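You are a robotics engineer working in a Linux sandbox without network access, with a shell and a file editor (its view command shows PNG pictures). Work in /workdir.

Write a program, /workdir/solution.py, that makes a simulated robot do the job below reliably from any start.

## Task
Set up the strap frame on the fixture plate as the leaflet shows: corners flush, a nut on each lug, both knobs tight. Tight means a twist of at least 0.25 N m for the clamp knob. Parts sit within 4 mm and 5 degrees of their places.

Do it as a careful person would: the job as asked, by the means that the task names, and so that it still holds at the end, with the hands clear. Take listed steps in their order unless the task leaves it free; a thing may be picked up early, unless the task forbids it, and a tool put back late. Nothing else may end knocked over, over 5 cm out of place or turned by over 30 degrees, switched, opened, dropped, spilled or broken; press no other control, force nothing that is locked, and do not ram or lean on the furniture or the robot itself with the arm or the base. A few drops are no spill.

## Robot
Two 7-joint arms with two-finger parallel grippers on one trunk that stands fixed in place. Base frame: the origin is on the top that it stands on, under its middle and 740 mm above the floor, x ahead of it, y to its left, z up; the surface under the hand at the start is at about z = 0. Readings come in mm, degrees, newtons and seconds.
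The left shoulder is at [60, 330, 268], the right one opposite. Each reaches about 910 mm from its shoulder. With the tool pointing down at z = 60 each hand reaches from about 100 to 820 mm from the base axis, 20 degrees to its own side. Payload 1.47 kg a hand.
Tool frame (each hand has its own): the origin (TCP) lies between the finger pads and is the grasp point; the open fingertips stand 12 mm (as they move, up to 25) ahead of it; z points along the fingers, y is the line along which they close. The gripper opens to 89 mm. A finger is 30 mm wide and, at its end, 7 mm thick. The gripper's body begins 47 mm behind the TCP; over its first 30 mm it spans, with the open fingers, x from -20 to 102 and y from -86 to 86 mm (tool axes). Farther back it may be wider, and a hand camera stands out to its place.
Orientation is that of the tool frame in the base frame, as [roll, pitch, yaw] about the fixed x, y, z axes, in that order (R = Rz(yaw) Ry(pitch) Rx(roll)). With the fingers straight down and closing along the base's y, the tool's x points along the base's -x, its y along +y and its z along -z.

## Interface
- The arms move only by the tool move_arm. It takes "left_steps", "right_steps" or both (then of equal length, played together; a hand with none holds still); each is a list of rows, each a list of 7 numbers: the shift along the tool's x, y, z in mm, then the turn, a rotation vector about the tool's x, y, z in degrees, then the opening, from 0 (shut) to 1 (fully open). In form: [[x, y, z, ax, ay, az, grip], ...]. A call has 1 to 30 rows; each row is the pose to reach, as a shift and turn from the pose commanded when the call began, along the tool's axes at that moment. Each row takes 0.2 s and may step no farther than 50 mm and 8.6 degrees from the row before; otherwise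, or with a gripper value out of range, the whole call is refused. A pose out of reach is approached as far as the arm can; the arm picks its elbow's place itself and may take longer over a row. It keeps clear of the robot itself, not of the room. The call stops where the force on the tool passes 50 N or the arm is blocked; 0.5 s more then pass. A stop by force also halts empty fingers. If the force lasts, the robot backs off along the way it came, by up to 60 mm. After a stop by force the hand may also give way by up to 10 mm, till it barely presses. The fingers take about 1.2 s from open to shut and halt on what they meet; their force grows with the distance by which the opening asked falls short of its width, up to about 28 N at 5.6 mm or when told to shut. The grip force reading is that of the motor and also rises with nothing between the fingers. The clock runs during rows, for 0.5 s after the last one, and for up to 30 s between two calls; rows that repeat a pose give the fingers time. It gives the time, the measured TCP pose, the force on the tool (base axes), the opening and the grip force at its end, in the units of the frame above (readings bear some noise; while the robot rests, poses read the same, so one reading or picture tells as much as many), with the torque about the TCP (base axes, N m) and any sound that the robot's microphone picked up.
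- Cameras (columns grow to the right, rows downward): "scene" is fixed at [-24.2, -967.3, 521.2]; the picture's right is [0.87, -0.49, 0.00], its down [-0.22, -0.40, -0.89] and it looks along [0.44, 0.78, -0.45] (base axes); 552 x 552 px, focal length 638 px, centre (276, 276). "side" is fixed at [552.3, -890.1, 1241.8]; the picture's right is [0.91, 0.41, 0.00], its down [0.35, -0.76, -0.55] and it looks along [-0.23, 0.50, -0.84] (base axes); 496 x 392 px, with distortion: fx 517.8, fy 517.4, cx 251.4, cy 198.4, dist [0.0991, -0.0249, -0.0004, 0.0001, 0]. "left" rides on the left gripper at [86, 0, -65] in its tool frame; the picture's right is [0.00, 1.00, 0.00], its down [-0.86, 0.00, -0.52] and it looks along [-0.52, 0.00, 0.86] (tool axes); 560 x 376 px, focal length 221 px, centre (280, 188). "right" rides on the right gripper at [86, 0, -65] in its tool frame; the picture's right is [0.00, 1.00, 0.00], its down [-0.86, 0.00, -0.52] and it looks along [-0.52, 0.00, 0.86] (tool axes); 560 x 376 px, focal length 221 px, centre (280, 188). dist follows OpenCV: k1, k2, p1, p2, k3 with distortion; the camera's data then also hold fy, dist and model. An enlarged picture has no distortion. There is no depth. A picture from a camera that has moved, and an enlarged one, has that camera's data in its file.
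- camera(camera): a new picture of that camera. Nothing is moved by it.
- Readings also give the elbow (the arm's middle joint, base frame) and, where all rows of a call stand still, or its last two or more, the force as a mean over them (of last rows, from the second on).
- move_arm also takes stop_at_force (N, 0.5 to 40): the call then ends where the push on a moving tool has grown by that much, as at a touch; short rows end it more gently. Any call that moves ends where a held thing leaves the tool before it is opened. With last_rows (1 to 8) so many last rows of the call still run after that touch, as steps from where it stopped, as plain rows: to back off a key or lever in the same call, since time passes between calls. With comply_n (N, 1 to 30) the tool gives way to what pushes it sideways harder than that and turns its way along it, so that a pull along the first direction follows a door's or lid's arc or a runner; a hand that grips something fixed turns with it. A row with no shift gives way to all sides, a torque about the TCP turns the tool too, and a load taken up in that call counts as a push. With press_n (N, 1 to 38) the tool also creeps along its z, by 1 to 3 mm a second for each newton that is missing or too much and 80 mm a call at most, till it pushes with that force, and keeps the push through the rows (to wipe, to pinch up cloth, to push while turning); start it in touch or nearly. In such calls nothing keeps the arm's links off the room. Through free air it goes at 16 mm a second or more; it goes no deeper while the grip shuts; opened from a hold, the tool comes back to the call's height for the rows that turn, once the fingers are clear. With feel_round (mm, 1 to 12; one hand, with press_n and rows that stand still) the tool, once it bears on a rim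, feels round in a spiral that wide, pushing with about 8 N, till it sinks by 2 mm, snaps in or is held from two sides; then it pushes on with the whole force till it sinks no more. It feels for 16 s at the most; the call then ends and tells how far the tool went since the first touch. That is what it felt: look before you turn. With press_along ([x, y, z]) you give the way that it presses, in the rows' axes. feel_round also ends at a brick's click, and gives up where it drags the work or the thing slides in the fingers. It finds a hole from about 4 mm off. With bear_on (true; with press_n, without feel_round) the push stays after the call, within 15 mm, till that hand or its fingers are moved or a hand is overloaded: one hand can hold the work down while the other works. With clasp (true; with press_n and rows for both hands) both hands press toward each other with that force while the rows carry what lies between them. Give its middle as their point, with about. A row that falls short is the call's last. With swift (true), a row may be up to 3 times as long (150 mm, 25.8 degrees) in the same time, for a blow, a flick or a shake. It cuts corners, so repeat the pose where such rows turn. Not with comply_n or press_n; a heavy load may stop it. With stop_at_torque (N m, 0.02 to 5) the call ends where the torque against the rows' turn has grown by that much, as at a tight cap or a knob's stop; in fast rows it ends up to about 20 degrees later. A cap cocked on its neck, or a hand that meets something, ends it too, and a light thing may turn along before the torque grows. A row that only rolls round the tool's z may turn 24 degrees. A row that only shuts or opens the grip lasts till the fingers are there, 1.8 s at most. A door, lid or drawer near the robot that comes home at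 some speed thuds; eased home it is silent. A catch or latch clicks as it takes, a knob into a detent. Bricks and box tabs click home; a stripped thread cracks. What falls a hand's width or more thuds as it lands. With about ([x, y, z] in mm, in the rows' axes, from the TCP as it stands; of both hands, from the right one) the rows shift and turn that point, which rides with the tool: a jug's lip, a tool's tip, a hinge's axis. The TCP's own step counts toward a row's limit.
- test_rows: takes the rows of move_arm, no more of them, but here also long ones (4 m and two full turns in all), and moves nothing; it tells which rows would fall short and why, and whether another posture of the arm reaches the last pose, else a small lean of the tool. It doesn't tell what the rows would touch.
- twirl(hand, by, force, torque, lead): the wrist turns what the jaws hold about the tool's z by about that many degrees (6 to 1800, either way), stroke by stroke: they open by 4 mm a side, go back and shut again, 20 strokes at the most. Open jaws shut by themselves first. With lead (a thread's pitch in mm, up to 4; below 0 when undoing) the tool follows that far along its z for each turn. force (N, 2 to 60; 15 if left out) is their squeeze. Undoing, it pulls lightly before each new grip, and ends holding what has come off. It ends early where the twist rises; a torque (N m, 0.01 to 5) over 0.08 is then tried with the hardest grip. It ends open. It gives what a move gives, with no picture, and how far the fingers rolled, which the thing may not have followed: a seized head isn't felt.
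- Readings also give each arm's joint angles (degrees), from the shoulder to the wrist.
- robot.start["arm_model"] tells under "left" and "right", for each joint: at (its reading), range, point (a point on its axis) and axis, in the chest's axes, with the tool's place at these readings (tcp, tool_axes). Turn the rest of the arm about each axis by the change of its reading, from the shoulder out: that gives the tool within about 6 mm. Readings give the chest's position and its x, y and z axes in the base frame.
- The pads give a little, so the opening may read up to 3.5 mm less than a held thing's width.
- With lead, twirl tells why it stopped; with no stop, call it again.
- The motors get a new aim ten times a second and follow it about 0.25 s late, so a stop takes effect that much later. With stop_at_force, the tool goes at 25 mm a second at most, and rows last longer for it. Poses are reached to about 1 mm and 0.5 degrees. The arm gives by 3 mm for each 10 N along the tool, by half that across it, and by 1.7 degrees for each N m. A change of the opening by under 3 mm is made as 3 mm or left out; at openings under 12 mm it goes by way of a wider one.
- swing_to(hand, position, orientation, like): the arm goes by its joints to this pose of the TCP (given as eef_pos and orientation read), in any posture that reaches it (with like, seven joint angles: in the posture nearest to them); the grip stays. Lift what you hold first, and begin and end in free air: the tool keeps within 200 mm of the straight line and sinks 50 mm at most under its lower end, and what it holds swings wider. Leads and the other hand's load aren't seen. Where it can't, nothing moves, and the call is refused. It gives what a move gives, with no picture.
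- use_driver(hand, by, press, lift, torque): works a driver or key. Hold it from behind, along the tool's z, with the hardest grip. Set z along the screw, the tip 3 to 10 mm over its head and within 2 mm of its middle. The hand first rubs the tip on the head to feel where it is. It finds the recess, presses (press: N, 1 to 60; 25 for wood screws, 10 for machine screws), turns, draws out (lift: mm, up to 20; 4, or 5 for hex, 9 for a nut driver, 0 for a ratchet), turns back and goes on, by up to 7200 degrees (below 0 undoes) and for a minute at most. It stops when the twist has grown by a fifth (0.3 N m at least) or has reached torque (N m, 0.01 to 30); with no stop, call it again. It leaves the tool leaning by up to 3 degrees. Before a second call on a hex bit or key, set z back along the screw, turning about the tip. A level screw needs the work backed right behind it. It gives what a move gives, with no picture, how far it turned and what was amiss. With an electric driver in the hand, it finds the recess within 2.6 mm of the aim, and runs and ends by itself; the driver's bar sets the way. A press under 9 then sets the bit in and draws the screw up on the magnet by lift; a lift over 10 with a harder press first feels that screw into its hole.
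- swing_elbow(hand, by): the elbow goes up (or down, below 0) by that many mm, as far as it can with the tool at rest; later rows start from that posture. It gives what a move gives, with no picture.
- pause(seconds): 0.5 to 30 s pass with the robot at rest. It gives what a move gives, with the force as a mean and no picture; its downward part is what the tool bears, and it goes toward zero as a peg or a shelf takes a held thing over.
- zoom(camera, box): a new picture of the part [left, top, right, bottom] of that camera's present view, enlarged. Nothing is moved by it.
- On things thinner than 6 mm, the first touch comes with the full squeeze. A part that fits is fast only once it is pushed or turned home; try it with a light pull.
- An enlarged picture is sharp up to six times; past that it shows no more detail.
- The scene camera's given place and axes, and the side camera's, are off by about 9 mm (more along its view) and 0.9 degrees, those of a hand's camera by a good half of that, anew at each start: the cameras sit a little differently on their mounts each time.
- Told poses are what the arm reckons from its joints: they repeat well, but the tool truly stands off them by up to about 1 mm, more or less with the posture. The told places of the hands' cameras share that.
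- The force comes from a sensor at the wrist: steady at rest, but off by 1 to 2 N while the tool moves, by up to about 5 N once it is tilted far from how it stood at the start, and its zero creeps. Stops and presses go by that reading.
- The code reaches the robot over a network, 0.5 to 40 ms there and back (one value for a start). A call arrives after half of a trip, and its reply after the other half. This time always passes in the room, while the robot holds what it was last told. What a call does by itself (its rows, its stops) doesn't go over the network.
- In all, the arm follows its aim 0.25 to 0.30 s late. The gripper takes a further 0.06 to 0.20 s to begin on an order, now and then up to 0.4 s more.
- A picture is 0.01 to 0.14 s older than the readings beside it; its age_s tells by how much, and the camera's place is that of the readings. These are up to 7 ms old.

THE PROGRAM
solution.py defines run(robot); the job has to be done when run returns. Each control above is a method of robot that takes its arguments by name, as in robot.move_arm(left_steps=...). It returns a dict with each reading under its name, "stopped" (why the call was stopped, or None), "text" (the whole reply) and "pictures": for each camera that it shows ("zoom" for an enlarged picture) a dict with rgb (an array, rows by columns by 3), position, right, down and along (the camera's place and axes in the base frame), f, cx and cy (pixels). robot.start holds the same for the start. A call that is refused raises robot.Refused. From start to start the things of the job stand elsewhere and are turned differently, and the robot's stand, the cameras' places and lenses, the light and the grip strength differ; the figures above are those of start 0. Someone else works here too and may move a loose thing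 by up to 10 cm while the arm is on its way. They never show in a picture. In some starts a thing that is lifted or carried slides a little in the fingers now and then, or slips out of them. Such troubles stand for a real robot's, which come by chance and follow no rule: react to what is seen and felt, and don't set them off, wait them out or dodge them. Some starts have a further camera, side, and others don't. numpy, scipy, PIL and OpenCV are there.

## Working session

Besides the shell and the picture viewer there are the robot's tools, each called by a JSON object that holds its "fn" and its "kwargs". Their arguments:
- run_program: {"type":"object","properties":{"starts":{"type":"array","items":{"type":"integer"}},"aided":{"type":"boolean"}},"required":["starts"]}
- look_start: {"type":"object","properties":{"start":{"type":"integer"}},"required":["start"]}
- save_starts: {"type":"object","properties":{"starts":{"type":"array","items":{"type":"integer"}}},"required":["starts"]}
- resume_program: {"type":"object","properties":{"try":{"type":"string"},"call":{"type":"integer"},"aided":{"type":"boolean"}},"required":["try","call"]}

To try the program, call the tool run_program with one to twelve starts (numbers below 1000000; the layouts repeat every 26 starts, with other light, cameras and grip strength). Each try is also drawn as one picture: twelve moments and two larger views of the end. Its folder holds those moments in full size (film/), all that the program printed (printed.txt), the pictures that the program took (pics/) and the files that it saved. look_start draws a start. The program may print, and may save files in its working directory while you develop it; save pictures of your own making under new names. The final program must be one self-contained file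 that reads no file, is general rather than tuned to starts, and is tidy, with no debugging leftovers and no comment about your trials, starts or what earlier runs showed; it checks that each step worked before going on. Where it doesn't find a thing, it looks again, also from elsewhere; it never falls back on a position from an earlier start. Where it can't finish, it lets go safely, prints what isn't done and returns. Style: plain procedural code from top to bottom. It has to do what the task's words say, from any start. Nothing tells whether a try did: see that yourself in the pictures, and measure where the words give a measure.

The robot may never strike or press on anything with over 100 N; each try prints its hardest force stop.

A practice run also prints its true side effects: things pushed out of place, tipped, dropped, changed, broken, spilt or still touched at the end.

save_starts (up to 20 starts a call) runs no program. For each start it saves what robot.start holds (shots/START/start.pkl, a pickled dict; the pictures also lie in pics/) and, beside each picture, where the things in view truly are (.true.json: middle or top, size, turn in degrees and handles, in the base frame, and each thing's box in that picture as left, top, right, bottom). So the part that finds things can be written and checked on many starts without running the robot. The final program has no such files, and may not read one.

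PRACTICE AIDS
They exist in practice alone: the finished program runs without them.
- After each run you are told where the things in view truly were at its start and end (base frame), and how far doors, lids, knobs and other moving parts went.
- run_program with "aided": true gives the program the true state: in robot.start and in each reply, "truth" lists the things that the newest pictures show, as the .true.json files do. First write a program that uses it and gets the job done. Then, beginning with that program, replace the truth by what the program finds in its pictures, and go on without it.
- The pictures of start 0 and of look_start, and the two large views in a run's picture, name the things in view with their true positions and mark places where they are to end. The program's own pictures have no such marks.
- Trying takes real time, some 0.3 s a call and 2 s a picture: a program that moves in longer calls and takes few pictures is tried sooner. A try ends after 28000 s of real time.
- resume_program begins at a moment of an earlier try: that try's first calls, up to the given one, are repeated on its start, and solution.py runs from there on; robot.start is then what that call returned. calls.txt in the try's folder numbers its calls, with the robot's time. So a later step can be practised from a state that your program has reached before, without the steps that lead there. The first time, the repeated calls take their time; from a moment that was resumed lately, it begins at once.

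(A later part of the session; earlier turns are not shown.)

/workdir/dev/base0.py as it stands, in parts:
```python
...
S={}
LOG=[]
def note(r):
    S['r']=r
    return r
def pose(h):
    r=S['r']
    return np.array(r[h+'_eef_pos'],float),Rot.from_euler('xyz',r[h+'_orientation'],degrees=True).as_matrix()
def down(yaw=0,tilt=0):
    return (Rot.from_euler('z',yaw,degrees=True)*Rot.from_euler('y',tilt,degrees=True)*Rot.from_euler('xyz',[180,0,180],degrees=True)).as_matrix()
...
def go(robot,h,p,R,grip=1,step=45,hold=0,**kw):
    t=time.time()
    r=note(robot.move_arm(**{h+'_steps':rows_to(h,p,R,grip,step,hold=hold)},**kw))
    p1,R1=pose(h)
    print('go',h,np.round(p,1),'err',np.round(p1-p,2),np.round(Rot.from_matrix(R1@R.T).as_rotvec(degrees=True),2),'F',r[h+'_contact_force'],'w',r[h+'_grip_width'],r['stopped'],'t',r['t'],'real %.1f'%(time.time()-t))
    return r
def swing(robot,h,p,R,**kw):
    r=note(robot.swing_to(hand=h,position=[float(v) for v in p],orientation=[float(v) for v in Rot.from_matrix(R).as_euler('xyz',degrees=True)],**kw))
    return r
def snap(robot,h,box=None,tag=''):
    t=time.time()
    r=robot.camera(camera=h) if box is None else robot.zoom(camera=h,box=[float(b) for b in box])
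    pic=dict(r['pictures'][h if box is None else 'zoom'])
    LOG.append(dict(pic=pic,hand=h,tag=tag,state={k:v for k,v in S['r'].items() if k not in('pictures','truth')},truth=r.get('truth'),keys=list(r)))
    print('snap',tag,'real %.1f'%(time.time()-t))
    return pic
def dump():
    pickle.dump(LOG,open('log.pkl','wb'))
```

```bash
cd /workdir; d=$(ls -d runs/* | tail -1); ls $d; ls $d/pics | wc -l; cut -c1-700 $d/printed.txt | grep -v '^right_\|^chest'
```

```text
calls.txt
film
film.png
log.pkl
pics
printed.txt
solution.py
48
go left [ 400 -100  200] err [ 0.2  0.4 -0.2] [-0.  -0.1  0. ] F [0.1, -0.2, 0.3] w 88.8 None t 1.2 real 0.6
['stopped', 'text', 't', 'left_eef_pos', 'left_orientation', 'left_contact_force', 'left_moment', 'left_grip_width', 'left_grip_force', 'left_joint angles', 'left_elbow', 'right_eef_pos', 'right_orientation', 'right_contact_force', 'right_moment', 'right_grip_width', 'right_grip_force', 'right_joint angles', 'right_elbow', "left joints allow a turn about the tool's z of", 'chest position', 'chest axes', 'truth', 'pictures'] []
t: 1.2
left_eef_pos: [400.2, -99.6, 199.8]
left_orientation: [-180.0, 0.1, -180.0]
left_contact_force: [0.1, -0.2, 0.3]
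left_moment: [0.03, 0.02, -0.01]
left_grip_width: 88.8
left_grip_force: 0.0
left_joint angles: [38.1, 16.7, 15.3, 101.2, -5.0, 62.7, -124.9]
left_elbow: [156.0, 237.0, 533.8]
left joints allow a turn about the tool's z of: [50.0, -310.0]
go left [ 400 -100  200] err [0.  0.2 0.3] [-0.1 -0.   0. ] F [0.0, -0.1, 0.1] w 88.8 None t 1.9 real 0.4
go left [ 400 -100  200] err [-0.6 -0.6 -0.5] [-0.1 -0.   0. ] F [0.1, -0.1, 0.1] w 88.8 None t 2.7 real 0.4
go left [ 314.1 -120.   120. ] err [ 0.46  0.6  -0.1 ] [0.5 0.  0.1] F [0.1, -0.2, 0.0] w 0.0 None t 4.3 real 0.9
[43.4, 17.3, 18.2, 114.5, -7.3, 49.6, -114.3]
snap cal real 0.5
snap calz real 0.3
go left [ 366.2 -120.   129.7] err [-0.29  0.3  -0.04] [-0.36  0.1  -0.03] F [-0.9, 0.5, 0.5] w 0.0 None t 7.2 real 1.0
[32.2, 34.1, 20.6, 88.7, 8.3, 75.0, -132.4]
snap cal real 0.3
snap calz real 0.3
go left [ 340.  -136.2  124.5] err [ 0.3  -0.63 -0.11] [ 0.1  -0.19  0.03] F [0.2, -0.4, -0.6] w 0.0 None t 11.7 real 1.8
[17.7, 66.4, 80.4, 79.9, -63.5, 105.5, -175.2]
snap cal real 0.3
snap calz real 0.2
go left [ 313.1 -124.7  119.7] err [ 25.26 -11.56   4.36] [-3.9   3.06 74.4 ] F [0.3, -0.5, -0.6] w 0.0 None t 13.7 real 0.5
[18.4, 86.0, 102.9, 80.5, -86.9, 123.8, -175.4]
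snap cal real 0.3
snap calz real 0.2
go left [317.4 -97.4 130. ] err [-0.74  0.34  0.2 ] [-0.21  0.21  0.  ] F [0.1, -0.2, 0.0] w 0.0 None t 17.2 real 1.0
[-4.7, 96.5, 110.0, 112.1, -88.5, 110.7, -118.4]
snap cal real 0.3
snap calz real 0.2
go left [ 350.1 -102.6  104.5] err [ 0.34  0.28 -0.01] [ 0.18  0.11 -0.07] F [-0.7, 0.3, 0.8] w 0.0 None t 22.1 real 1.6
[-20.1, 97.6, 100.8, 116.3, -83.7, 84.9, -24.3]
snap cal real 0.4
snap calz real 0.2
['stopped', 'text', '2.00 times; it has an f, cx and cy of its own', 'truth', 'pictures'] [{'name': 'stop pin', 'centre': [518.0, -474.0, 21.0], 'size': [25.0, 25.0, 42.0], 'yaw': 152.0, 'tilt': 0, 'foot_top_z': [0.0, 42.0]}, {'name': 'stop pin', 'centre': [166.0, -380.0, 21.0], 'size': [25.0, 25.0, 42.0], 'yaw': 32.0, 'tilt': 0, 'foot_top_z': [0.0, 42.0]}, {'name': 'stop pin', 'centre': [111.0, -239.0, 21.0], 'size': [25.0, 25.0, 42.0], 'yaw': -64.0, 'tilt': 0, 'foot_top_z': [0.0, 42.0]}, {'name': 'stop pin', 'centre': [85.0, -447.0, 21.0], 'size': [25.0, 25.0, 42.0], 'yaw': -146.0, 'tilt': 0, 'foot_top_z': [0.0, 42.0]}, {'name': 'locating pin', 'centre': [269.0, -565.0, 24.0], 'size': [16.
go left [180   0 150] err [-0.5 -0.2 -1.4] [-0.2 -0.5  0.1] F [-0.2, -0.1, -0.2] w 0.0 None t 25.4 real 1.0
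go left [180   0  32] err [-0.3  0.1  0.7] [ 0.   0.3 -0.2] F [-0.1, -0.2, 0.1] w 0.0 None t 27.4 real 0.9
snap fing real 0.3
go left [180   0   5] err [-0.3  0.3 19.5] [ 0.   0.3 -0.2] F [-0.2, -0.1, 0.6] w 0.0 stopped in row 11 (left hand): the force on the tool changed by as much as was asked; the commanded pose now lies on the row's line, as far along as the tool got t 30.2 real 1.2
   tcp [179.7   0.3  24.5]
go left [180   0  32] err [ 0.5 -0.2  0.3] [0.4 0.  0.3] F [-0.1, -0.3, -0.1] w 10.0 None t 31.7 real 0.8
snap fing real 0.3
go left [180   0   5] err [-0.4 -0.1 19.9] [0.1 0.  0.4] F [0.0, -0.3, 0.2] w 4.0 stopped in row 9 (left hand): the force on the tool changed by as much as was asked; the commanded pose now lies on the row's line, as far along as the tool got t 34.2 real 1.0
   tcp [ 1.796e+02 -1.000e-01  2.490e+01]
go left [180   0  32] err [ 0.5 -0.5  0. ] [ 0.1 -0.  -0.1] F [0.1, -0.2, 0.1] w 18.0 None t 35.7 real 0.6
snap fing real 0.4
go left [180   0   5] err [ 0.3 -0.6 20.5] [ 0.1 -0.  -0.1] F [-0.1, 0.0, 0.7] w 17.6 stopped in row 11 (left hand): the force on the tool changed by as much as was asked; the commanded pose now lies on the row's line, as far along as the tool got t 38.5 real 1.1
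   tcp [180.3  -0.6  25.5]
go left [180   0  32] err [ 0.9  0.6 -0.1] [ 0.1 -0.  -0.1] F [-0.1, -0.2, 0.1] w 26.8 None t 40.0 real 0.6
snap fing real 0.3
go left [180   0   5] err [-0.1  0.6 20.1] [ 0.1 -0.  -0.1] F [0.0, 0.0, 0.7] w 26.8 stopped in row 9 (left hand): the force on the tool changed by as much as was asked; the commanded pose now lies on the row's line, as far along as the tool got t 42.3 real 0.9
   tcp [179.9   0.6  25.1]
go left [180   0  32] err [-0.1 -0.   0. ] [-0.6 -0.2 -0.1] F [0.0, -0.3, -0.2] w 39.6 None t 43.9 real 0.7
snap fing real 0.3
go left [180   0   5] err [ 0.  -0.2 19.3] [-0.2  0.  -0.1] F [0.2, 0.0, 0.8] w 40.0 stopped in row 11 (left hand): the force on the tool changed by as much as was asked; the commanded pose now lies on the row's line, as far along as the tool got t 46.7 real 1.1
   tcp [180.   -0.2  24.3]
go left [180   0  32] err [-0.2 -0.1 -0.1] [-0.2  0.1  0.4] F [0.1, -0.2, -0.1] w 58.0 None t 48.2 real 0.6
snap fing real 0.4
go left [180   0   5] err [ 0.2  0.2 16.5] [0.1 0.  0.1] F [0.1, 0.0, 0.8] w 58.0 stopped in row 13 (left hand): the force on the tool changed by as much as was asked; the commanded pose now lies on the row's line, as far along as the tool got t 51.4 real 1.3
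   tcp [180.2   0.2  21.5]
go left [180   0  32] err [ 0.   0.3 -0.1] [0.1 0.  0.1] F [0.2, -0.2, 0.1] w 70.8 None t 53.0 real 0.7
snap fing real 0.3
go left [180   0   5] err [ 0.1 -0.1 13.8] [-0.   0.   0.1] F [-0.1, 0.4, 0.9] w 70.8 stopped in row 17 (left hand): the force on the tool changed by as much as was asked; the commanded pose now lies on the row's line, as far along as the tool got t 57.0 real 1.5
   tcp [ 1.801e+02 -1.000e-01  1.880e+01]
go left [180   0  32] err [-0.4  0.3 -0.3] [-0.   0.  -0.4] F [0.2, -0.2, 0.0] w 88.8 None t 58.5 real 0.7
snap fing real 0.3
go left [180   0   5] err [-0.1 -0.4  7.4] [-0.   0.   0.1] F [0.0, -0.2, 0.8] w 88.8 stopped in row 23 (left hand): the force on the tool changed by as much as was asked; the commanded pose now lies on the row's line, as far along as the tool got t 63.7 real 1.9
   tcp [179.9  -0.4  12.4]
go left [180   0 100] err [-0.2  0.6  0.1] [-0.2 -0.1  0.1] F [0.0, -0.2, -0.1] w 88.8 None t 64.6 real 0.5
```

```bash
cd /workdir; python3 - <<'E'
import pickle,numpy as np
from PIL import Image
L=pickle.load(open('runs/006_start0/log.pkl','rb'))
ims=[L[i]['pic']['rgb'] for i in (0,1,2,3,8,9,12,15,19)]
M=np.vstack([np.hstack(ims[i:i+3]) for i in (0,3,6)])
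Image.fromarray(M).save('m1.png')
for l in L[:4]: print({k:v for k,v in l['pic'].items() if k!='rgb'}, l['state']['left_eef_pos'],l['state']['left_orientation'])
print([len(l['truth']) for l in L])
E
```

```text
{'position': array([ 228.5, -119.7,  185.5]), 'right': array([-2.0e-04,  1.0e+00,  8.5e-03]), 'down': array([ 0.8563, -0.0042,  0.5165]), 'along': array([ 0.5167,  0.0074, -0.8562]), 'f': 220.6, 'cx': 280.0, 'cy': 188.0, 'age_s': 0.092} [314.8, -119.4, 120.1] [179.5, 0.0, -179.9]
{'position': array([ 228.5, -119.7,  185.5]), 'right': array([-2.0e-04,  1.0e+00,  8.5e-03]), 'down': array([ 0.8563, -0.0042,  0.5165]), 'along': array([ 0.5167,  0.0074, -0.8562]), 'f': 441.3, 'cx': 280.0, 'cy': 188.0, 'age_s': 0.076} [314.8, -119.4, 120.1] [179.5, 0.0, -179.9]
{'position': array([ 315. , -118.8,  225.3]), 'right': array([ 0.0018,  1.    , -0.0053]), 'down': array([ 0.9944, -0.0012,  0.106 ]), 'along': array([ 0.106 , -0.0054, -0.9944]), 'f': 220.6, 'cx': 280.0, 'cy': 188.0, 'age_s': 0.07} [365.7, -119.7, 129.8] [-179.6, -25.1, 179.8]
{'position': array([ 315. , -118.8,  225.3]), 'right': array([ 0.0018,  1.    , -0.0053]), 'down': array([ 0.9944, -0.0012,  0.106 ]), 'along': array([ 0.106 , -0.0054, -0.9944]), 'f': 441.3, 'cx': 280.0, 'cy': 188.0, 'age_s': 0.077} [365.7, -119.7, 129.8] [-179.6, -25.1, 179.8]
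[16, 16, 16, 16, 16, 16, 16, 16, 16, 16, 16, 16, 16, 16, 16, 16, 16, 16, 16, 16]
```

View /workdir/m1.png

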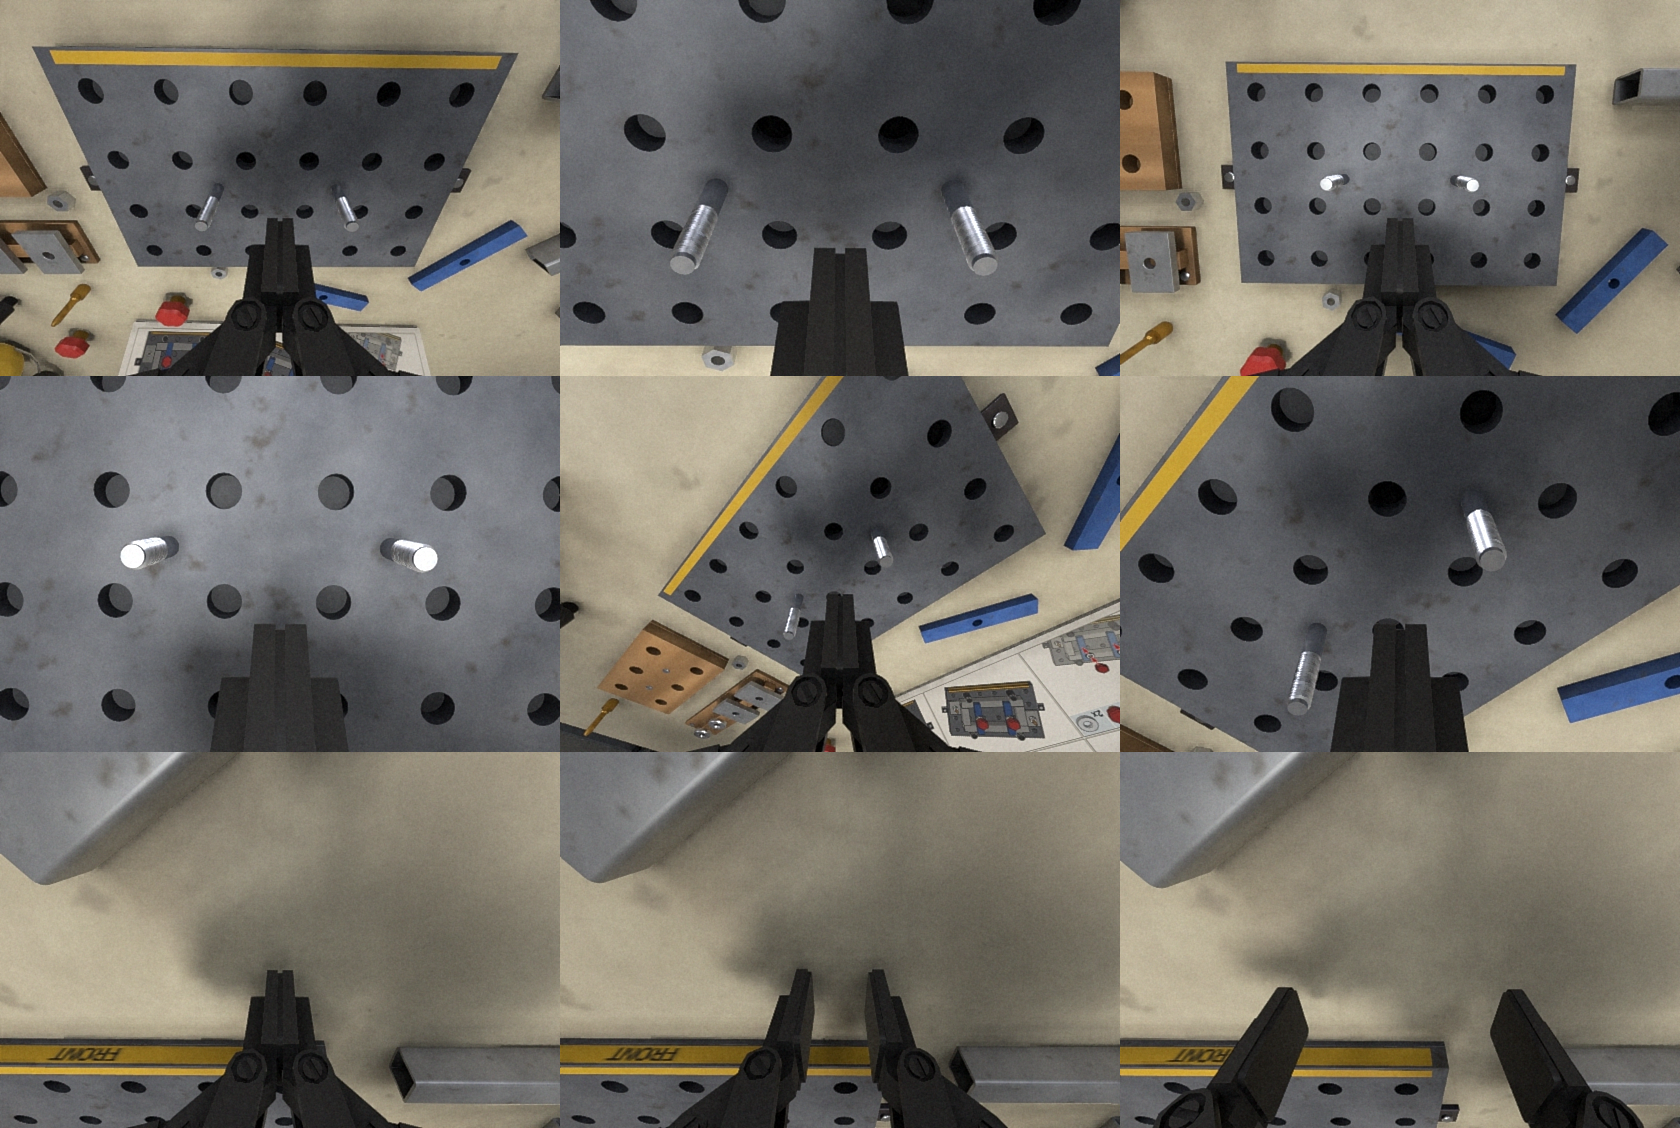

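```bash
cd /workdir; python3 - <<'E'
import pickle,numpy as np,cv2
from PIL import Image
ims=[]
for s in range(8):
    d=pickle.load(open(f'shots/{s}/start.pkl','rb'))
    for h in('left','right'):
        p=d['pictures'][h]
        g=p['rgb'].astype(float).mean(2)
        from scipy.spatial.transform import Rotation as Rot
        R=Rot.from_euler('xyz',d[h+'_orientation'],degrees=True).as_matrix()
        print(s,h,np.round(R.T@(p['position']-d[h+'_eef_pos']),1),np.round(R.T@p['along'],4),np.round(R.T@p['right'],4))
        ims.append(p['rgb'][200:300,130:430])
M=np.vstack([np.hstack(ims[i:i+4]) for i in range(0,16,4)])
for k in range(4):
    M[:,k*300+50]=[255,0,0];M[:,k*300+250]=[255,0,0];M[k*100+38,:]=[255,0,0]
Image.fromarray(M).save('m1.png')
E
```

```text
0 left [ 86.4   0.3 -65. ] [-5.178e-01  2.000e-04  8.555e-01] [-0.0014  1.     -0.001 ]
0 right [ 85.6   1.2 -64.9] [-5.181e-01  6.000e-04  8.553e-01] [-9.0e-04  1.0e+00 -1.2e-03]
1 left [ 86.8  -0.3 -65.3] [-5.165e-01 -4.000e-04  8.563e-01] [-1.e-04  1.e+00  4.e-04]
1 right [ 87.7   0.7 -65.2] [-5.167e-01  8.000e-04  8.562e-01] [ 9.e-04  1.e+00 -4.e-04]
2 left [ 86.2   0.5 -65.3] [-5.165e-01  7.000e-04  8.563e-01] [-1.e-04  1.e+00 -9.e-04]
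2 right [ 85.3   0.7 -65. ] [-0.5168  0.0018  0.8561] [ 8.0e-04  1.0e+00 -1.7e-03]
3 left [ 86.6  -0.2 -65.2] [-5.178e-01 -8.000e-04  8.554e-01] [-1.e-04  1.e+00  7.e-04]
3 right [ 87.9   0.  -65.4] [-5.164e-01 -5.000e-04  8.563e-01] [-5.e-04  1.e+00  4.e-04]
4 left [ 86.2   0.  -65. ] [-5.188e-01  2.000e-04  8.549e-01] [-4.e-04  1.e+00 -5.e-04]
4 right [ 85.4  -0.4 -65.1] [-5.174e-01 -2.000e-04  8.557e-01] [-5.e-04  1.e+00 -0.e+00]
5 left [ 86.4  -0.1 -65. ] [-0.5158 -0.0014  0.8567] [-4.0e-04  1.0e+00  1.4e-03]
5 right [ 87.2  -1.  -65.2] [-5.161e-01 -8.000e-04  8.565e-01] [4.0e-04 1.0e+00 1.2e-03]
6 left [ 86.3  -0.1 -65.3] [-0.518  -0.      0.8554] [-1.2e-03  1.0e+00 -7.0e-04]
6 right [ 86.3  -1.4 -65. ] [-5.175e-01  5.000e-04  8.557e-01] [-3.e-04  1.e+00 -7.e-04]
7 left [ 86.4   0.5 -64.7] [-0.5169 -0.0013  0.8561] [4.0e-04 1.0e+00 1.8e-03]
7 right [ 86.2   1.2 -64.9] [-5.159e-01 -4.000e-04  8.567e-01] [7.e-04 1.e+00 8.e-04]
```

View /workdir/m1.png

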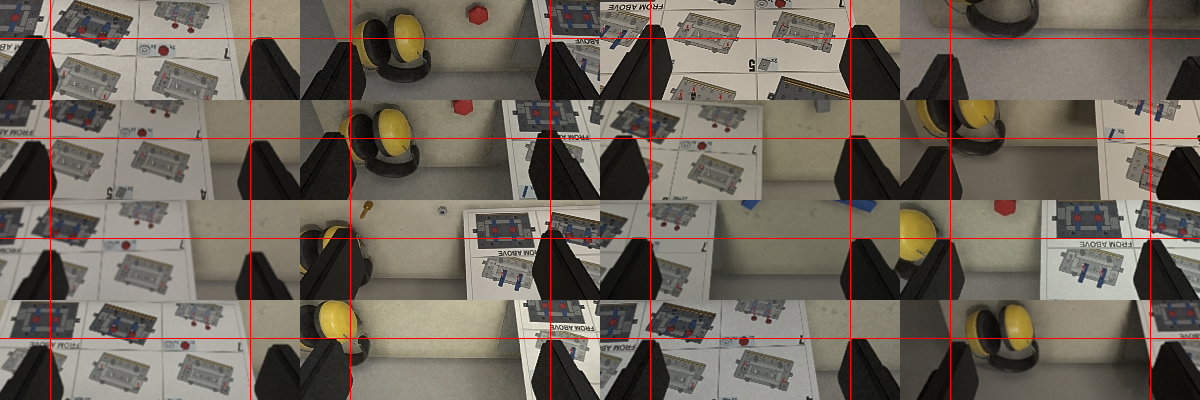

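```bash
cd /workdir; python3 - <<'E'
import json,glob,pickle,numpy as np
for s in range(13):
    th={}
    for f in glob.glob(f'shots/{s}/pics/*.true.json'):
        for t in json.load(open(f))['things']:
            th[(t['name'],tuple(t['centre']))]=t
    w=[k[1] for k in th if k[0]=='thick washer'][0]
    px,py=w[0]-71,w[1]+352
    out=[]
    for k in sorted(th):
        c=k[1];dl=np.hypot(c[0]-60,c[1]-330);dr=np.hypot(c[0]-60,c[1]+330)
        if min(dl,dr)<200: out.append(f"{k[0][:9]}({c[0]:.0f},{c[1]:.0f}) {dl:.0f}/{dr:.0f}")
    C=np.array([k[1] for k in th])
    print(s,(px,py),'x',C[:,0].min(),C[:,0].max(),'y-py',C[:,1].min()-py,C[:,1].max()-py,out)
E
sed -i "s/^    print('go'/    say('go'/; s/^    print('snap'/    say('snap'/" dev/base0.py
cat >> dev/base0.py <<'E'
def say(*a):
    print(*a,file=open('say.txt','a'))
E
cat dev/base0.py > solution.py; cat >> solution.py <<'E'
def run(robot):
    note(robot.start)
    h='left'
    def mv(rows,**kw):
        r=note(robot.move_arm(left_steps=rows,**kw))
        say(rows[-1],len(rows),r['left_eef_pos'],r['left_orientation'],r['t'])
    mv([[0,0,40,0,0,0,1]])
    for k in range(3): mv([[0,0,0,0,0,0,1]])
    for k in range(2):
        r=robot.pause(seconds=0.5); say('pause',r['left_eef_pos'],r['left_orientation'])
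    for k in range(6): mv([[0.2,0,0,0,0,0,1]])
    for k in range(4): mv([[-0.3,0,0,0,0,0,1]]*3)
    for k in range(3):
        mv([[0,0,5,0,0,0,1]]); mv([[0,0,-5,0,0,0,1]])
    for k in range(3):
        mv([[0,40,0,0,0,0,1]]); mv([[0,-40,0,0,0,0,1]])
    say(robot.test_rows(left_steps=[[0,0,50,0,0,0,1],[-100,0,50,0,0,0,1]]))
    say(robot.test_rows(left_steps=[[0,0,50,0,0,0,1],[-600,0,50,0,0,0,1]]))
    say(robot.test_rows(left_steps=[[0,0,50,0,0,90,1]]))
    say(robot.test_rows(left_steps=[[0,-400,0,0,0,0,1]]))
    say(robot.test_rows(left_steps=[[350,300,0,0,0,0,1]]))
E
sed -i "s/^    print(\*a,file/    a=[{k:v for k,v in x.items() if k not in ('truth','pictures')} if isinstance(x,dict) else x for x in a]\n    print(*a,file/" solution.py dev/base0.py
```

```text
0 (340.0, -120.0) x 85.0 518.0 y-py -445.0 400.0 ['stop pin(85,-447) 777/120', 'stop pin(111,-239) 571/104', 'stop pin(166,-380) 718/117']
1 (290.0, 30.0) x 98.0 498.0 y-py -491.0 427.0 ['locating (98,-151) 482/183', 'locating (216,-437) 783/189', 'long fram(156,233) 136/571']
2 (340.0, -120.0) x 104.0 533.0 y-py -475.0 481.0 ['locating (141,-217) 553/139', 'stop pin(104,-518) 849/193', 'stop pin(217,-360) 708/160']
3 (340.0, -120.0) x 103.0 627.0 y-py -359.0 457.0 ['long fram(103,218) 120/550', 'stop pin(111,-186) 519/153', 'weld nut(154,-180) 519/177']
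4 (340.0, 180.0) x 161.0 576.0 y-py -494.0 502.0 ['locating (191,-212) 558/176', 'long fram(166,490) 192/827']
5 (340.0, 180.0) x 71.0 546.0 y-py -436.0 453.0 ['long fram(146,427) 130/762', 'stop pin(71,-193) 523/137', 'weld nut(127,-188) 522/157']
6 (340.0, -20.0) x 96.0 541.0 y-py -482.0 383.0 ['long fram(96,168) 166/499', 'stop pin(170,-360) 699/114']
7 (340.0, -20.0) x 162.0 503.0 y-py -476.0 461.0 ['locating (195,-286) 631/142', 'long fram(168,340) 108/679', 'stop pin(165,-443) 780/154']
8 (340.0, 180.0) x 81.0 553.0 y-py -507.0 312.0 ['locating (156,156) 199/495', 'long fram(81,491) 162/821', 'stop pin(150,-272) 609/107']
9 (340.0, 130.0) x 141.0 557.0 y-py -504.0 408.0 ['long fram(175,403) 136/742']
10 (340.0, 180.0) x 134.0 576.0 y-py -484.0 437.0 []
11 (340.0, 80.0) x 39.0 597.0 y-py -506.0 400.0 ['short fra(240,300) 182/655', 'stop pin(216,-370) 717/161']
12 (340.0, 80.0) x 165.0 568.0 y-py -430.0 370.0 ['long fram(194,261) 151/606', 'stop pin(191,-287) 631/138']
```

{"fn": "run_program", "kwargs": {"starts": [0], "aided": true}}

```text
start 0: the program ran to its end; ended at 24 s after 33 calls; force stops 0; side effects: none; picture: runs/007_start0/film.png
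truly, at the start (base frame, mm): stop pin middle [518.0, -474.0, 21.0], turned 152.0 degrees; stop pin middle [166.0, -380.0, 21.0], turned 32.0 degrees; stop pin middle [111.0, -239.0, 21.0], turned -64.0 degrees; stop pin middle [85.0, -447.0, 21.0], turned -146.0 degrees; locating pin middle [269.0, -565.0, 24.0], turned -17.0 degrees; strap lug middle [411.0, -352.0, 18.0], turned -90.0 degrees; weld nut middle [355.0, -325.0, 5.0], turned 120.0 degrees; long frame tube middle [248.0, 184.0, 13.0], turned -90.0 degrees; short frame tube middle [403.0, 197.0, 13.0], turned 45.0 degrees; clamp bar middle [432.0, 92.0, 5.0], turned 50.0 degrees; thick washer middle [411.0, -472.0, 18.0], turned -90.0 degrees; locating pin middle [492.0, -366.0, 24.0], turned -65.0 degrees; strap lug middle [411.0, -414.0, 18.0], turned -90.0 degrees; weld nut middle [455.0, -188.0, 5.0], turned -83.0 degrees; long frame tube middle [446.0, 280.0, 13.0], turned -172.0 degrees; short frame tube middle [91.0, -49.0, 13.0], turned -149.0 degrees
truly, at the end (base frame, mm): stop pin middle [518.0, -474.0, 21.0], turned 152.0 degrees; stop pin middle [166.0, -380.0, 21.0], turned 32.0 degrees; stop pin middle [111.0, -239.0, 21.0], turned -64.0 degrees; stop pin middle [85.0, -447.0, 21.0], turned -146.0 degrees; locating pin middle [269.0, -565.0, 24.0], turned -17.0 degrees; strap lug middle [411.0, -352.0, 18.0], turned -90.0 degrees; weld nut middle [355.0, -325.0, 5.0], turned 120.0 degrees; long frame tube middle [248.0, 184.0, 13.0], turned -90.0 degrees; short frame tube middle [403.0, 197.0, 13.0], turned 45.0 degrees; clamp bar middle [432.0, 92.0, 5.0], turned 50.0 degrees; thick washer middle [411.0, -472.0, 18.0], turned -90.0 degrees; locating pin middle [492.0, -366.0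, 24.0], turned -65.0 degrees; strap lug middle [411.0, -414.0, 18.0], turned -90.0 degrees; weld nut middle [455.0, -188.0, 5.0], turned -83.0 degrees; long frame tube middle [446.0, 280.0, 13.0], turned -172.0 degrees; short frame tube middle [91.0, -49.0, 13.0], turned -149.0 degrees
```

```bash
cd /workdir; d=$(ls -d runs/* | tail -1); cut -c1-900 $d/say.txt
```

```text
[0, 0, 40, 0, 0, 0, 1] 1 [461.9, -33.3, 204.5] [-179.9, 0.0, -180.0] 0.9
[0, 0, 0, 0, 0, 0, 1] 1 [461.9, -33.3, 204.3] [-179.9, 0.0, -180.0] 1.7
[0, 0, 0, 0, 0, 0, 1] 1 [461.9, -33.3, 204.4] [-179.9, 0.0, -180.0] 2.4
[0, 0, 0, 0, 0, 0, 1] 1 [461.9, -33.3, 204.4] [-179.9, 0.0, -180.0] 3.2
pause [461.9, -33.3, 204.4] [-179.9, 0.0, -180.0]
pause [461.9, -33.3, 204.4] [-179.9, 0.0, -180.0]
[0.2, 0, 0, 0, 0, 0, 1] 1 [461.9, -33.3, 204.4] [-179.9, 0.0, -180.0] 6.0
[0.2, 0, 0, 0, 0, 0, 1] 1 [461.9, -33.3, 204.4] [-179.9, 0.0, -180.0] 6.8
[0.2, 0, 0, 0, 0, 0, 1] 1 [461.9, -33.3, 204.4] [-179.9, 0.0, -180.0] 7.6
[0.2, 0, 0, 0, 0, 0, 1] 1 [461.0, -33.1, 204.3] [-179.9, 0.1, -180.0] 8.3
[0.2, 0, 0, 0, 0, 0, 1] 1 [460.9, -33.0, 204.4] [-179.9, 0.0, -180.0] 9.1
[0.2, 0, 0, 0, 0, 0, 1] 1 [460.5, -34.0, 204.2] [-179.9, 0.0, -180.0] 9.8
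[-0.3, 0, 0, 0, 0, 0, 1] 3 [460.6, -34.0, 204.2] [-179.9, 0.0, -180.0] 11.0
[-0.3, 0, 0, 0, 0, 0, 1] 3 [461.9, -33.5, 204.3] [-179.9, 0.0, -180.0] 12.2
[-0.3, 0, 0, 0, 0, 0, 1] 3 [461.9, -33.6, 204.3] [-179.9, 0.0, -180.0] 13.3
[-0.3, 0, 0, 0, 0, 0, 1] 3 [461.9, -33.6, 204.3] [-179.9, 0.0, -180.0] 14.5
[0, 0, 5, 0, 0, 0, 1] 1 [462.0, -33.6, 198.7] [-179.9, 0.0, -180.0] 15.2
[0, 0, -5, 0, 0, 0, 1] 1 [461.9, -33.4, 204.3] [-179.9, 0.1, -180.0] 16.0
[0, 0, 5, 0, 0, 0, 1] 1 [461.6, -33.5, 199.2] [-179.9, 0.0, -180.0] 16.8
[0, 0, -5, 0, 0, 0, 1] 1 [461.6, -33.3, 204.6] [-179.9, 0.1, -180.0] 17.5
[0, 0, 5, 0, 0, 0, 1] 1 [461.7, -33.3, 199.6] [-179.9, 0.0, -180.0] 18.3
[0, 0, -5, 0, 0, 0, 1] 1 [461.7, -33.4, 204.0] [-179.9, 0.0, -180.0] 19.0
[0, 40, 0, 0, 0, 0, 1] 1 [461.0, 6.6, 203.6] [-179.8, 0.1, -180.0] 19.8
[0, -40, 0, 0, 0, 0, 1] 1 [462.0, -34.1, 204.2] [-180.0, 0.0, -180.0] 20.5
[0, 40, 0, 0, 0, 0, 1] 1 [461.5, 5.7, 204.3] [-179.8, 0.1, 179.9] 21.3
[0, -40, 0, 0, 0, 0, 1] 1 [462.4, -32.8, 204.6] [-180.0, 0.0, -179.9] 22.1
[0, 40, 0, 0, 0, 0, 1] 1 [462.4, 6.7, 204.5] [-179.8, 0.1, -180.0] 23.0
[0, -40, 0, 0, 0, 0, 1] 1 [462.3, -33.4, 204.1] [-180.0, 0.0, -179.9] 23.7
{'stopped': None, 'text': 'every row is in reach', 'every row is in reach': ''}
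{'stopped': None, 'text': 'left hand would fall short: row 2 (row 2: the arm is stretched; short by 390.0 mm and 0.0 degrees; no clear posture reaches the last pose from here)', 'left hand would fall short': 'row 2 (row 2: the arm is stretched; short by 390.0 mm and 0.0 degrees; no clear posture reaches the last pose from here)'}
{'stopped': None, 'text': 'left hand would fall short: row 1 (row 1: joint 7 at its end (1 is at the shoulder); short by 4.0 mm and 9.0 degrees; another posture of the arm reaches the last pose)', 'left hand would fall short': 'row 1 (row 1: joint 7 at its end (1 is at the shoulder); short by 4.0 mm and 9.0 degrees; another posture of the arm reaches the last pose)'}
{'stopped': None, 'text': 'left hand would fall short: row 1 (row 1: the arm is stretched; short by 191.0 mm and 0.0 degrees; no clear posture reaches the last pose from here)', 'left hand would fall short': 'row 1 (row 1: the arm is stretched; short by 191.0 mm and 0.0 degrees; no clear posture reaches the last pose from here)'}
{'stopped': None, 'text': "left hand would fall short: row 1 (row 1: the arm would meet the robot's body; short by 46.0 mm and 0.0 degrees; no clear posture reaches the last pose from here)", 'left hand would fall short': "row 1 (row 1: the arm would meet the robot's body; short by 46.0 mm and 0.0 degrees; no clear posture reaches the last pose from here)"}
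```

```bash
cd /workdir; cat > dev/kin0.py <<'E'
SIDE={'left':1,'right':-1}
def turns(axis,angle):
    return Rot.from_rotvec(np.multiply.outer(angle,axis),degrees=True).as_matrix()
def chain(h,q):
    m=S['model'][h]; q=np.atleast_2d(q); n=len(q)
    R=np.tile(np.eye(3),(n,1,1)); t=np.tile(S['chest'],(n,1)); P=[];A=[]
    for j in range(7):
        pt=np.array(m['point'][j]);ax=np.array(m['axis'][j]);ax=ax/np.linalg.norm(ax)
        P.append(R@pt+t);A.append(R@ax)
        R=R@turns(ax,q[:,j]-m['at'][j]); t=P[-1]-R@pt
    return R@np.array(m['tcp'])+t,R@np.array(m['tool_axes']).T,np.stack(P,1),np.stack(A,1)
def ik(h,p,R,seed=None):
    m=S['model'][h]; p=np.atleast_2d(p).astype(float);R=np.reshape(R,(-1,3,3));n=len(p)
    lo,hi=(np.array(m['range'])+[4,-4]).T
    if seed is None:
        d=p-60*R[:,:,2]-(S['chest']+m['point'][0])
        q=np.tile([0,-10.,0,50,0,60,0],(n,1)); q[:,0]=np.degrees(np.arctan2(d[:,1],d[:,0]))*m['axis'][0][2]
        _,R0,_,A=chain(h,q)
        q[:,6]=np.degrees(np.arctan2((np.cross(R0[:,:,1],R[:,:,1])*A[:,6]).sum(1),(R0[:,:,1]*R[:,:,1]).sum(1)))
    else: q=np.tile(seed,(n,1)).astype(float) if np.ndim(seed)==1 else np.array(seed,float)
    for it in range(60):
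        tcp,Rq,P,A=chain(h,q)
        e=np.hstack([(p-tcp)/300,Rot.from_matrix(R@Rq.transpose(0,2,1)).as_rotvec()])
        J=np.concatenate([np.cross(A,tcp[:,None]-P)/300,A],2).transpose(0,2,1)
        Ji=J.transpose(0,2,1)@np.linalg.inv(J@J.transpose(0,2,1)+1e-3*np.eye(6))
        g=np.radians(-q*[0,0,.15,0,.05,0,0]+.3*(np.maximum(lo+15-q,0)-np.maximum(q-hi+15,0)))*(it<45)
        dq=np.degrees((Ji@(e[...,None]-J@g[...,None]))[...,0]+g)
        q=np.clip(q+dq/np.maximum(1,np.abs(dq).max(1,keepdims=True)/15),lo,hi)
    return q,np.linalg.norm(e,axis=1)*300
def setup(robot):
    note(robot.start); S['model']=robot.start['arm_model']; S['chest']=np.array(robot.start['chest position'])
def sw(robot,h,p,R):
    q,e=ik(h,p,R)
    try:
        r=swing(robot,h,p,R,like=[float(v) for v in q[0]])
        r=note(robot.pause(seconds=0.5))
        say('swing',h,np.round(p),np.round(q[0]),round(e[0],1),r[h+'_joint angles'],np.round(pose(h)[0]-p,1),r['t'])
        return True
    except robot.Refused as x:
        say('refused',h,np.round(p),np.round(q[0]),e,x)
        return False
def park(robot,h):
    s=SIDE[h]
    p,R=pose(h)
    if p[2]<300: go(robot,h,[p[0],p[1],300],R,grip=0)
    return sw(robot,h,[140,s*620,350],down(s*80-s*90))
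def eye_pose(eye,yaw,tilt):
    R=down(yaw,tilt)
    return np.array(eye,float)-R@[86,0,-65],R
def snap4(robot,h,tag):
    snap(robot,h,None,tag)
    for box in ([0,0,280,188],[280,0,560,188],[0,188,280,376],[280,188,560,376]): snap(robot,h,box,tag+'z')
E
cat dev/base0.py dev/kin0.py > solution.py; cat >> solution.py <<'E'
def run(robot):
    setup(robot)
    w=[t['centre'] for t in robot.start['truth'] if t['name']=='thick washer'][0]
    c=np.array([w[0]-71,w[1]+352,15.])
    r=note(robot.move_arm(left_steps=[[0,0,-25,0,0,0,0],[0,0,-50,0,0,0,0]]+[[0,0,-50,0,0,0,0]]*4,right_steps=[[0,0,-25,0,0,0,0],[0,0,-50,0,0,0,0]]+[[0,0,-50,0,0,0,0]]*4))
    park(robot,'right')
    for h in ('left','right'):
        s=SIDE[h]
        if h=='left':
            sw(robot,h,*eye_pose([330,20,480],0,25)); snap(robot,h,None,'first')
        az=np.degrees(np.arctan2(c[1]-s*330,c[0]-60))
        for dy,tilt,z in ((40,25,200),(130,0,190),(220,20,210),(310,0,190)):
            R=down(az+dy,tilt); al=R@[-0.45,0,0.89]
            if sw(robot,h,*eye_pose(c-al*z/-al[2],az+dy,tilt)):
                snap(robot,h,None,'cal'); snap(robot,h,[140,60,420,248],'calz')
        for x,y in ((470,170),(470,400),(260,430),(230,130)):
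            eye=np.array([x,c[1]+s*y,420])
            d=eye[:2]-[60,s*330]
            if np.linalg.norm(d)<300: eye[:2]=[60,s*330]+d/np.linalg.norm(d)*300
            az=np.degrees(np.arctan2(d[1],d[0]))
            yaw=180 if x>300 else (0 if abs(az)>35 else 180)
            if sw(robot,h,*eye_pose(eye,yaw,10 if x>300 else 25)): snap4(robot,h,'survey')
        park(robot,h)
    for l in LOG: l['truth']=None
    LOG[0]['truth']=robot.start['truth']; LOG[0]['plate']=c
    dump()
E
```

```text
(no output)
```

{"fn": "run_program", "kwargs": {"starts": [0], "aided": true}}

```text
start 0: the program ran to its end; ended at 81 s after 98 calls; force stops 0; side effects: none; picture: runs/008_start0/film.png
truly, at the start (base frame, mm): stop pin middle [518.0, -474.0, 21.0], turned 152.0 degrees; stop pin middle [166.0, -380.0, 21.0], turned 32.0 degrees; stop pin middle [111.0, -239.0, 21.0], turned -64.0 degrees; stop pin middle [85.0, -447.0, 21.0], turned -146.0 degrees; locating pin middle [269.0, -565.0, 24.0], turned -17.0 degrees; strap lug middle [411.0, -352.0, 18.0], turned -90.0 degrees; weld nut middle [355.0, -325.0, 5.0], turned 120.0 degrees; long frame tube middle [248.0, 184.0, 13.0], turned -90.0 degrees; short frame tube middle [403.0, 197.0, 13.0], turned 45.0 degrees; clamp bar middle [432.0, 92.0, 5.0], turned 50.0 degrees; thick washer middle [411.0, -472.0, 18.0], turned -90.0 degrees; locating pin middle [492.0, -366.0, 24.0], turned -65.0 degrees; strap lug middle [411.0, -414.0, 18.0], turned -90.0 degrees; weld nut middle [455.0, -188.0, 5.0], turned -83.0 degrees; long frame tube middle [446.0, 280.0, 13.0], turned -172.0 degrees; short frame tube middle [91.0, -49.0, 13.0], turned -149.0 degrees
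truly, at the end (base frame, mm): stop pin middle [518.0, -474.0, 21.0], turned 152.0 degrees; stop pin middle [166.0, -380.0, 21.0], turned 32.0 degrees; stop pin middle [111.0, -239.0, 21.0], turned -64.0 degrees; stop pin middle [85.0, -447.0, 21.0], turned -146.0 degrees; locating pin middle [269.0, -565.0, 24.0], turned -17.0 degrees; strap lug middle [411.0, -352.0, 18.0], turned -90.0 degrees; weld nut middle [355.0, -325.0, 5.0], turned 120.0 degrees; long frame tube middle [248.0, 184.0, 13.0], turned -90.0 degrees; short frame tube middle [403.0, 197.0, 13.0], turned 45.0 degrees; clamp bar middle [432.0, 92.0, 5.0], turned 50.0 degrees; thick washer middle [411.0, -472.0, 18.0], turned -90.0 degrees; locating pin middle [492.0, -366.0, 24.0], turned -65.0 degrees; strap lug middle [411.0, -414.0, 18.0], turned -90.0 degrees; weld nut middle [455.0, -188.0, 5.0], turned -83.0 degrees; long frame tube middle [446.0, 280.0, 13.0], turned -172.0 degrees; short frame tube middle [91.0, -49.0, 13.0], turned -149.0 degrees
```

```bash
cd /workdir; d=$(ls -d runs/* | tail -1); grep -v snap $d/say.txt | cut -c1-200; python3 - <<E
import pickle,numpy as np
from PIL import Image
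L=pickle.load(open('$d/log.pkl','rb'))
ims=[l['pic']['rgb'] for l in L if l['tag'] in('first','survey')]
M=np.vstack([np.hstack(ims[i:i+3]) for i in (0,3,6)])
Image.fromarray(M).save('m1.png')
E
```

```text
swing right [ 140 -620  350] [-74. -34.  -1. 128.  -0.  87.  96.] 0.0 [-74.8, -34.3, 0.1, 127.8, 0.1, 86.5, 95.5] [-0.1 -0.1 -0.3] 4.6
swing left [380.  20. 385.] [  35.   13.    1.   75.   15.  112. -141.] 0.0 [30.7, 12.8, 5.6, 75.0, 14.4, 112.2, -140.5] [ 0.3 -0.3 -0.3] 7.1
swing left [ 382. -134.  120.] [  48.   43.    2.   73.   11.   86. -151.] 0.0 [47.8, 42.4, 2.8, 73.1, 11.3, 85.8, -150.6] [-0.1  0.5 -0.1] 9.6
swing left [ 337. -130.  140.] [ 59.  18.  -1. 109.   0.  53. -49.] 0.0 [60.3, 18.0, -1.5, 108.9, 0.6, 53.2, -49.6] [-0.1 -0.  -0.1] 13.4
swing left [ 308. -110.  135.] [ 64.   6.   0. 130. -28.  32.  68.] 0.0 [69.0, 6.6, -5.0, 130.2, -26.6, 32.0, 67.5] [ 0.  -0.6  0.1] 17.6
swing left [ 343. -110.  140.] [ 58.  16.  -1. 112.   0.  52. 129.] 0.0 [59.4, 15.6, -2.3, 112.3, 0.5, 51.9, 128.7] [ 0.2 -0.2  0. ] 20.7
swing left [397.  50. 341.] [ 42. -14.   1. 115.  -7.  72.  45.] 0.0 [43.1, -14.1, -0.1, 115.3, -6.9, 71.6, 44.6] [ 0.2  0.2 -0.4] 24.3
swing left [397. 280. 341.] [  9. -35.   1. 133.  -1.  73.  10.] 0.0 [8.6, -35.2, 0.9, 132.5, -1.2, 72.9, 9.6] [ 0.5 -1.5  0.2] 27.8
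swing left [308. 300. 325.] [  8. -70.   2. 156.  -2.  69.   9.] 0.0 [7.4, -70.7, 1.9, 156.6, -1.8, 69.3, 8.5] [-0.2 -0.5 -0.1] 31.3
swing left [280.  10. 325.] [  45.   -4.   -0.  105.   17.   97. -136.] 0.0 [42.3, -3.8, 1.8, 105.2, 17.4, 96.8, -136.7] [0.5 0.  0.2] 36.1
swing left [140 620 350] [-74. -34.  -1. 128.  -0.  87.  96.] 0.0 [-74.4, -34.2, 0.0, 127.5, -0.1, 86.8, 95.5] [ 0.5 -0.4  0.4] 42.7
swing right [350. -77. 120.] [ 49.   9.  -1. 123. -13.  70. 158.] 0.0 [45.6, 9.3, 2.3, 123.5, -13.0, 69.9, 158.1] [-0.5  0.  -0.1] 46.9
swing right [ 350. -122.  140.] [ 35. -14.   1. 148.   0.  47.  49.] 0.0 [33.9, -14.5, 1.8, 147.6, 0.6, 46.8, 48.5] [-0.2  0.5  0.2] 51.0
swing right [ 332. -153.  135.] [ 34. -29.  -8. 165.  21.  33. -67.] 0.0 [34.5, -29.1, -8.4, 165.0, 20.8, 32.7, -66.6] [0.1 0.6 0.3] 55.1
swing right [ 330. -118.  140.] [  37.  -17.    1.  150.    0.   47. -129.] 0.0 [37.6, -17.1, 0.5, 150.1, 0.1, 47.0, -128.7] [ 0.1 -0.2  0. ] 58.2
swing right [ 397. -290.  341.] [  7. -36.   0. 133.  -1.  73.   8.] 0.0 [6.6, -35.6, 0.8, 132.7, -0.8, 72.9, 7.5] [0.  0.  0.1] 62.9
swing right [ 397. -520.  341.] [-31. -25.  -2. 125.   5.  72. -33.] 0.0 [-30.1, -24.8, -1.9, 124.7, 4.8, 71.9, -33.2] [0.  0.2 0.4] 66.5
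swing right [ 312. -552.  325.] [-32. -10.   1. 112. -13. 100. 148.] 0.0 [-34.7, -10.5, 3.0, 111.7, -12.6, 100.3, 148.2] [0.  0.8 0.2] 72.3
swing right [ 281. -202.  325.] [ 33. -65.   7. 154.  -9.  71.  38.] 0.0 [31.8, -65.1, 7.5, 153.5, -7.9, 71.1, 37.5] [ 0.  -0.3  0.5] 77.2
swing right [ 140 -620  350] [-74. -34.  -1. 128.  -0.  87.  96.] 0.0 [-74.4, -34.2, 0.0, 127.6, -0.1, 86.6, 95.7] [ 0.2 -0.2  0.4] 81.4
```

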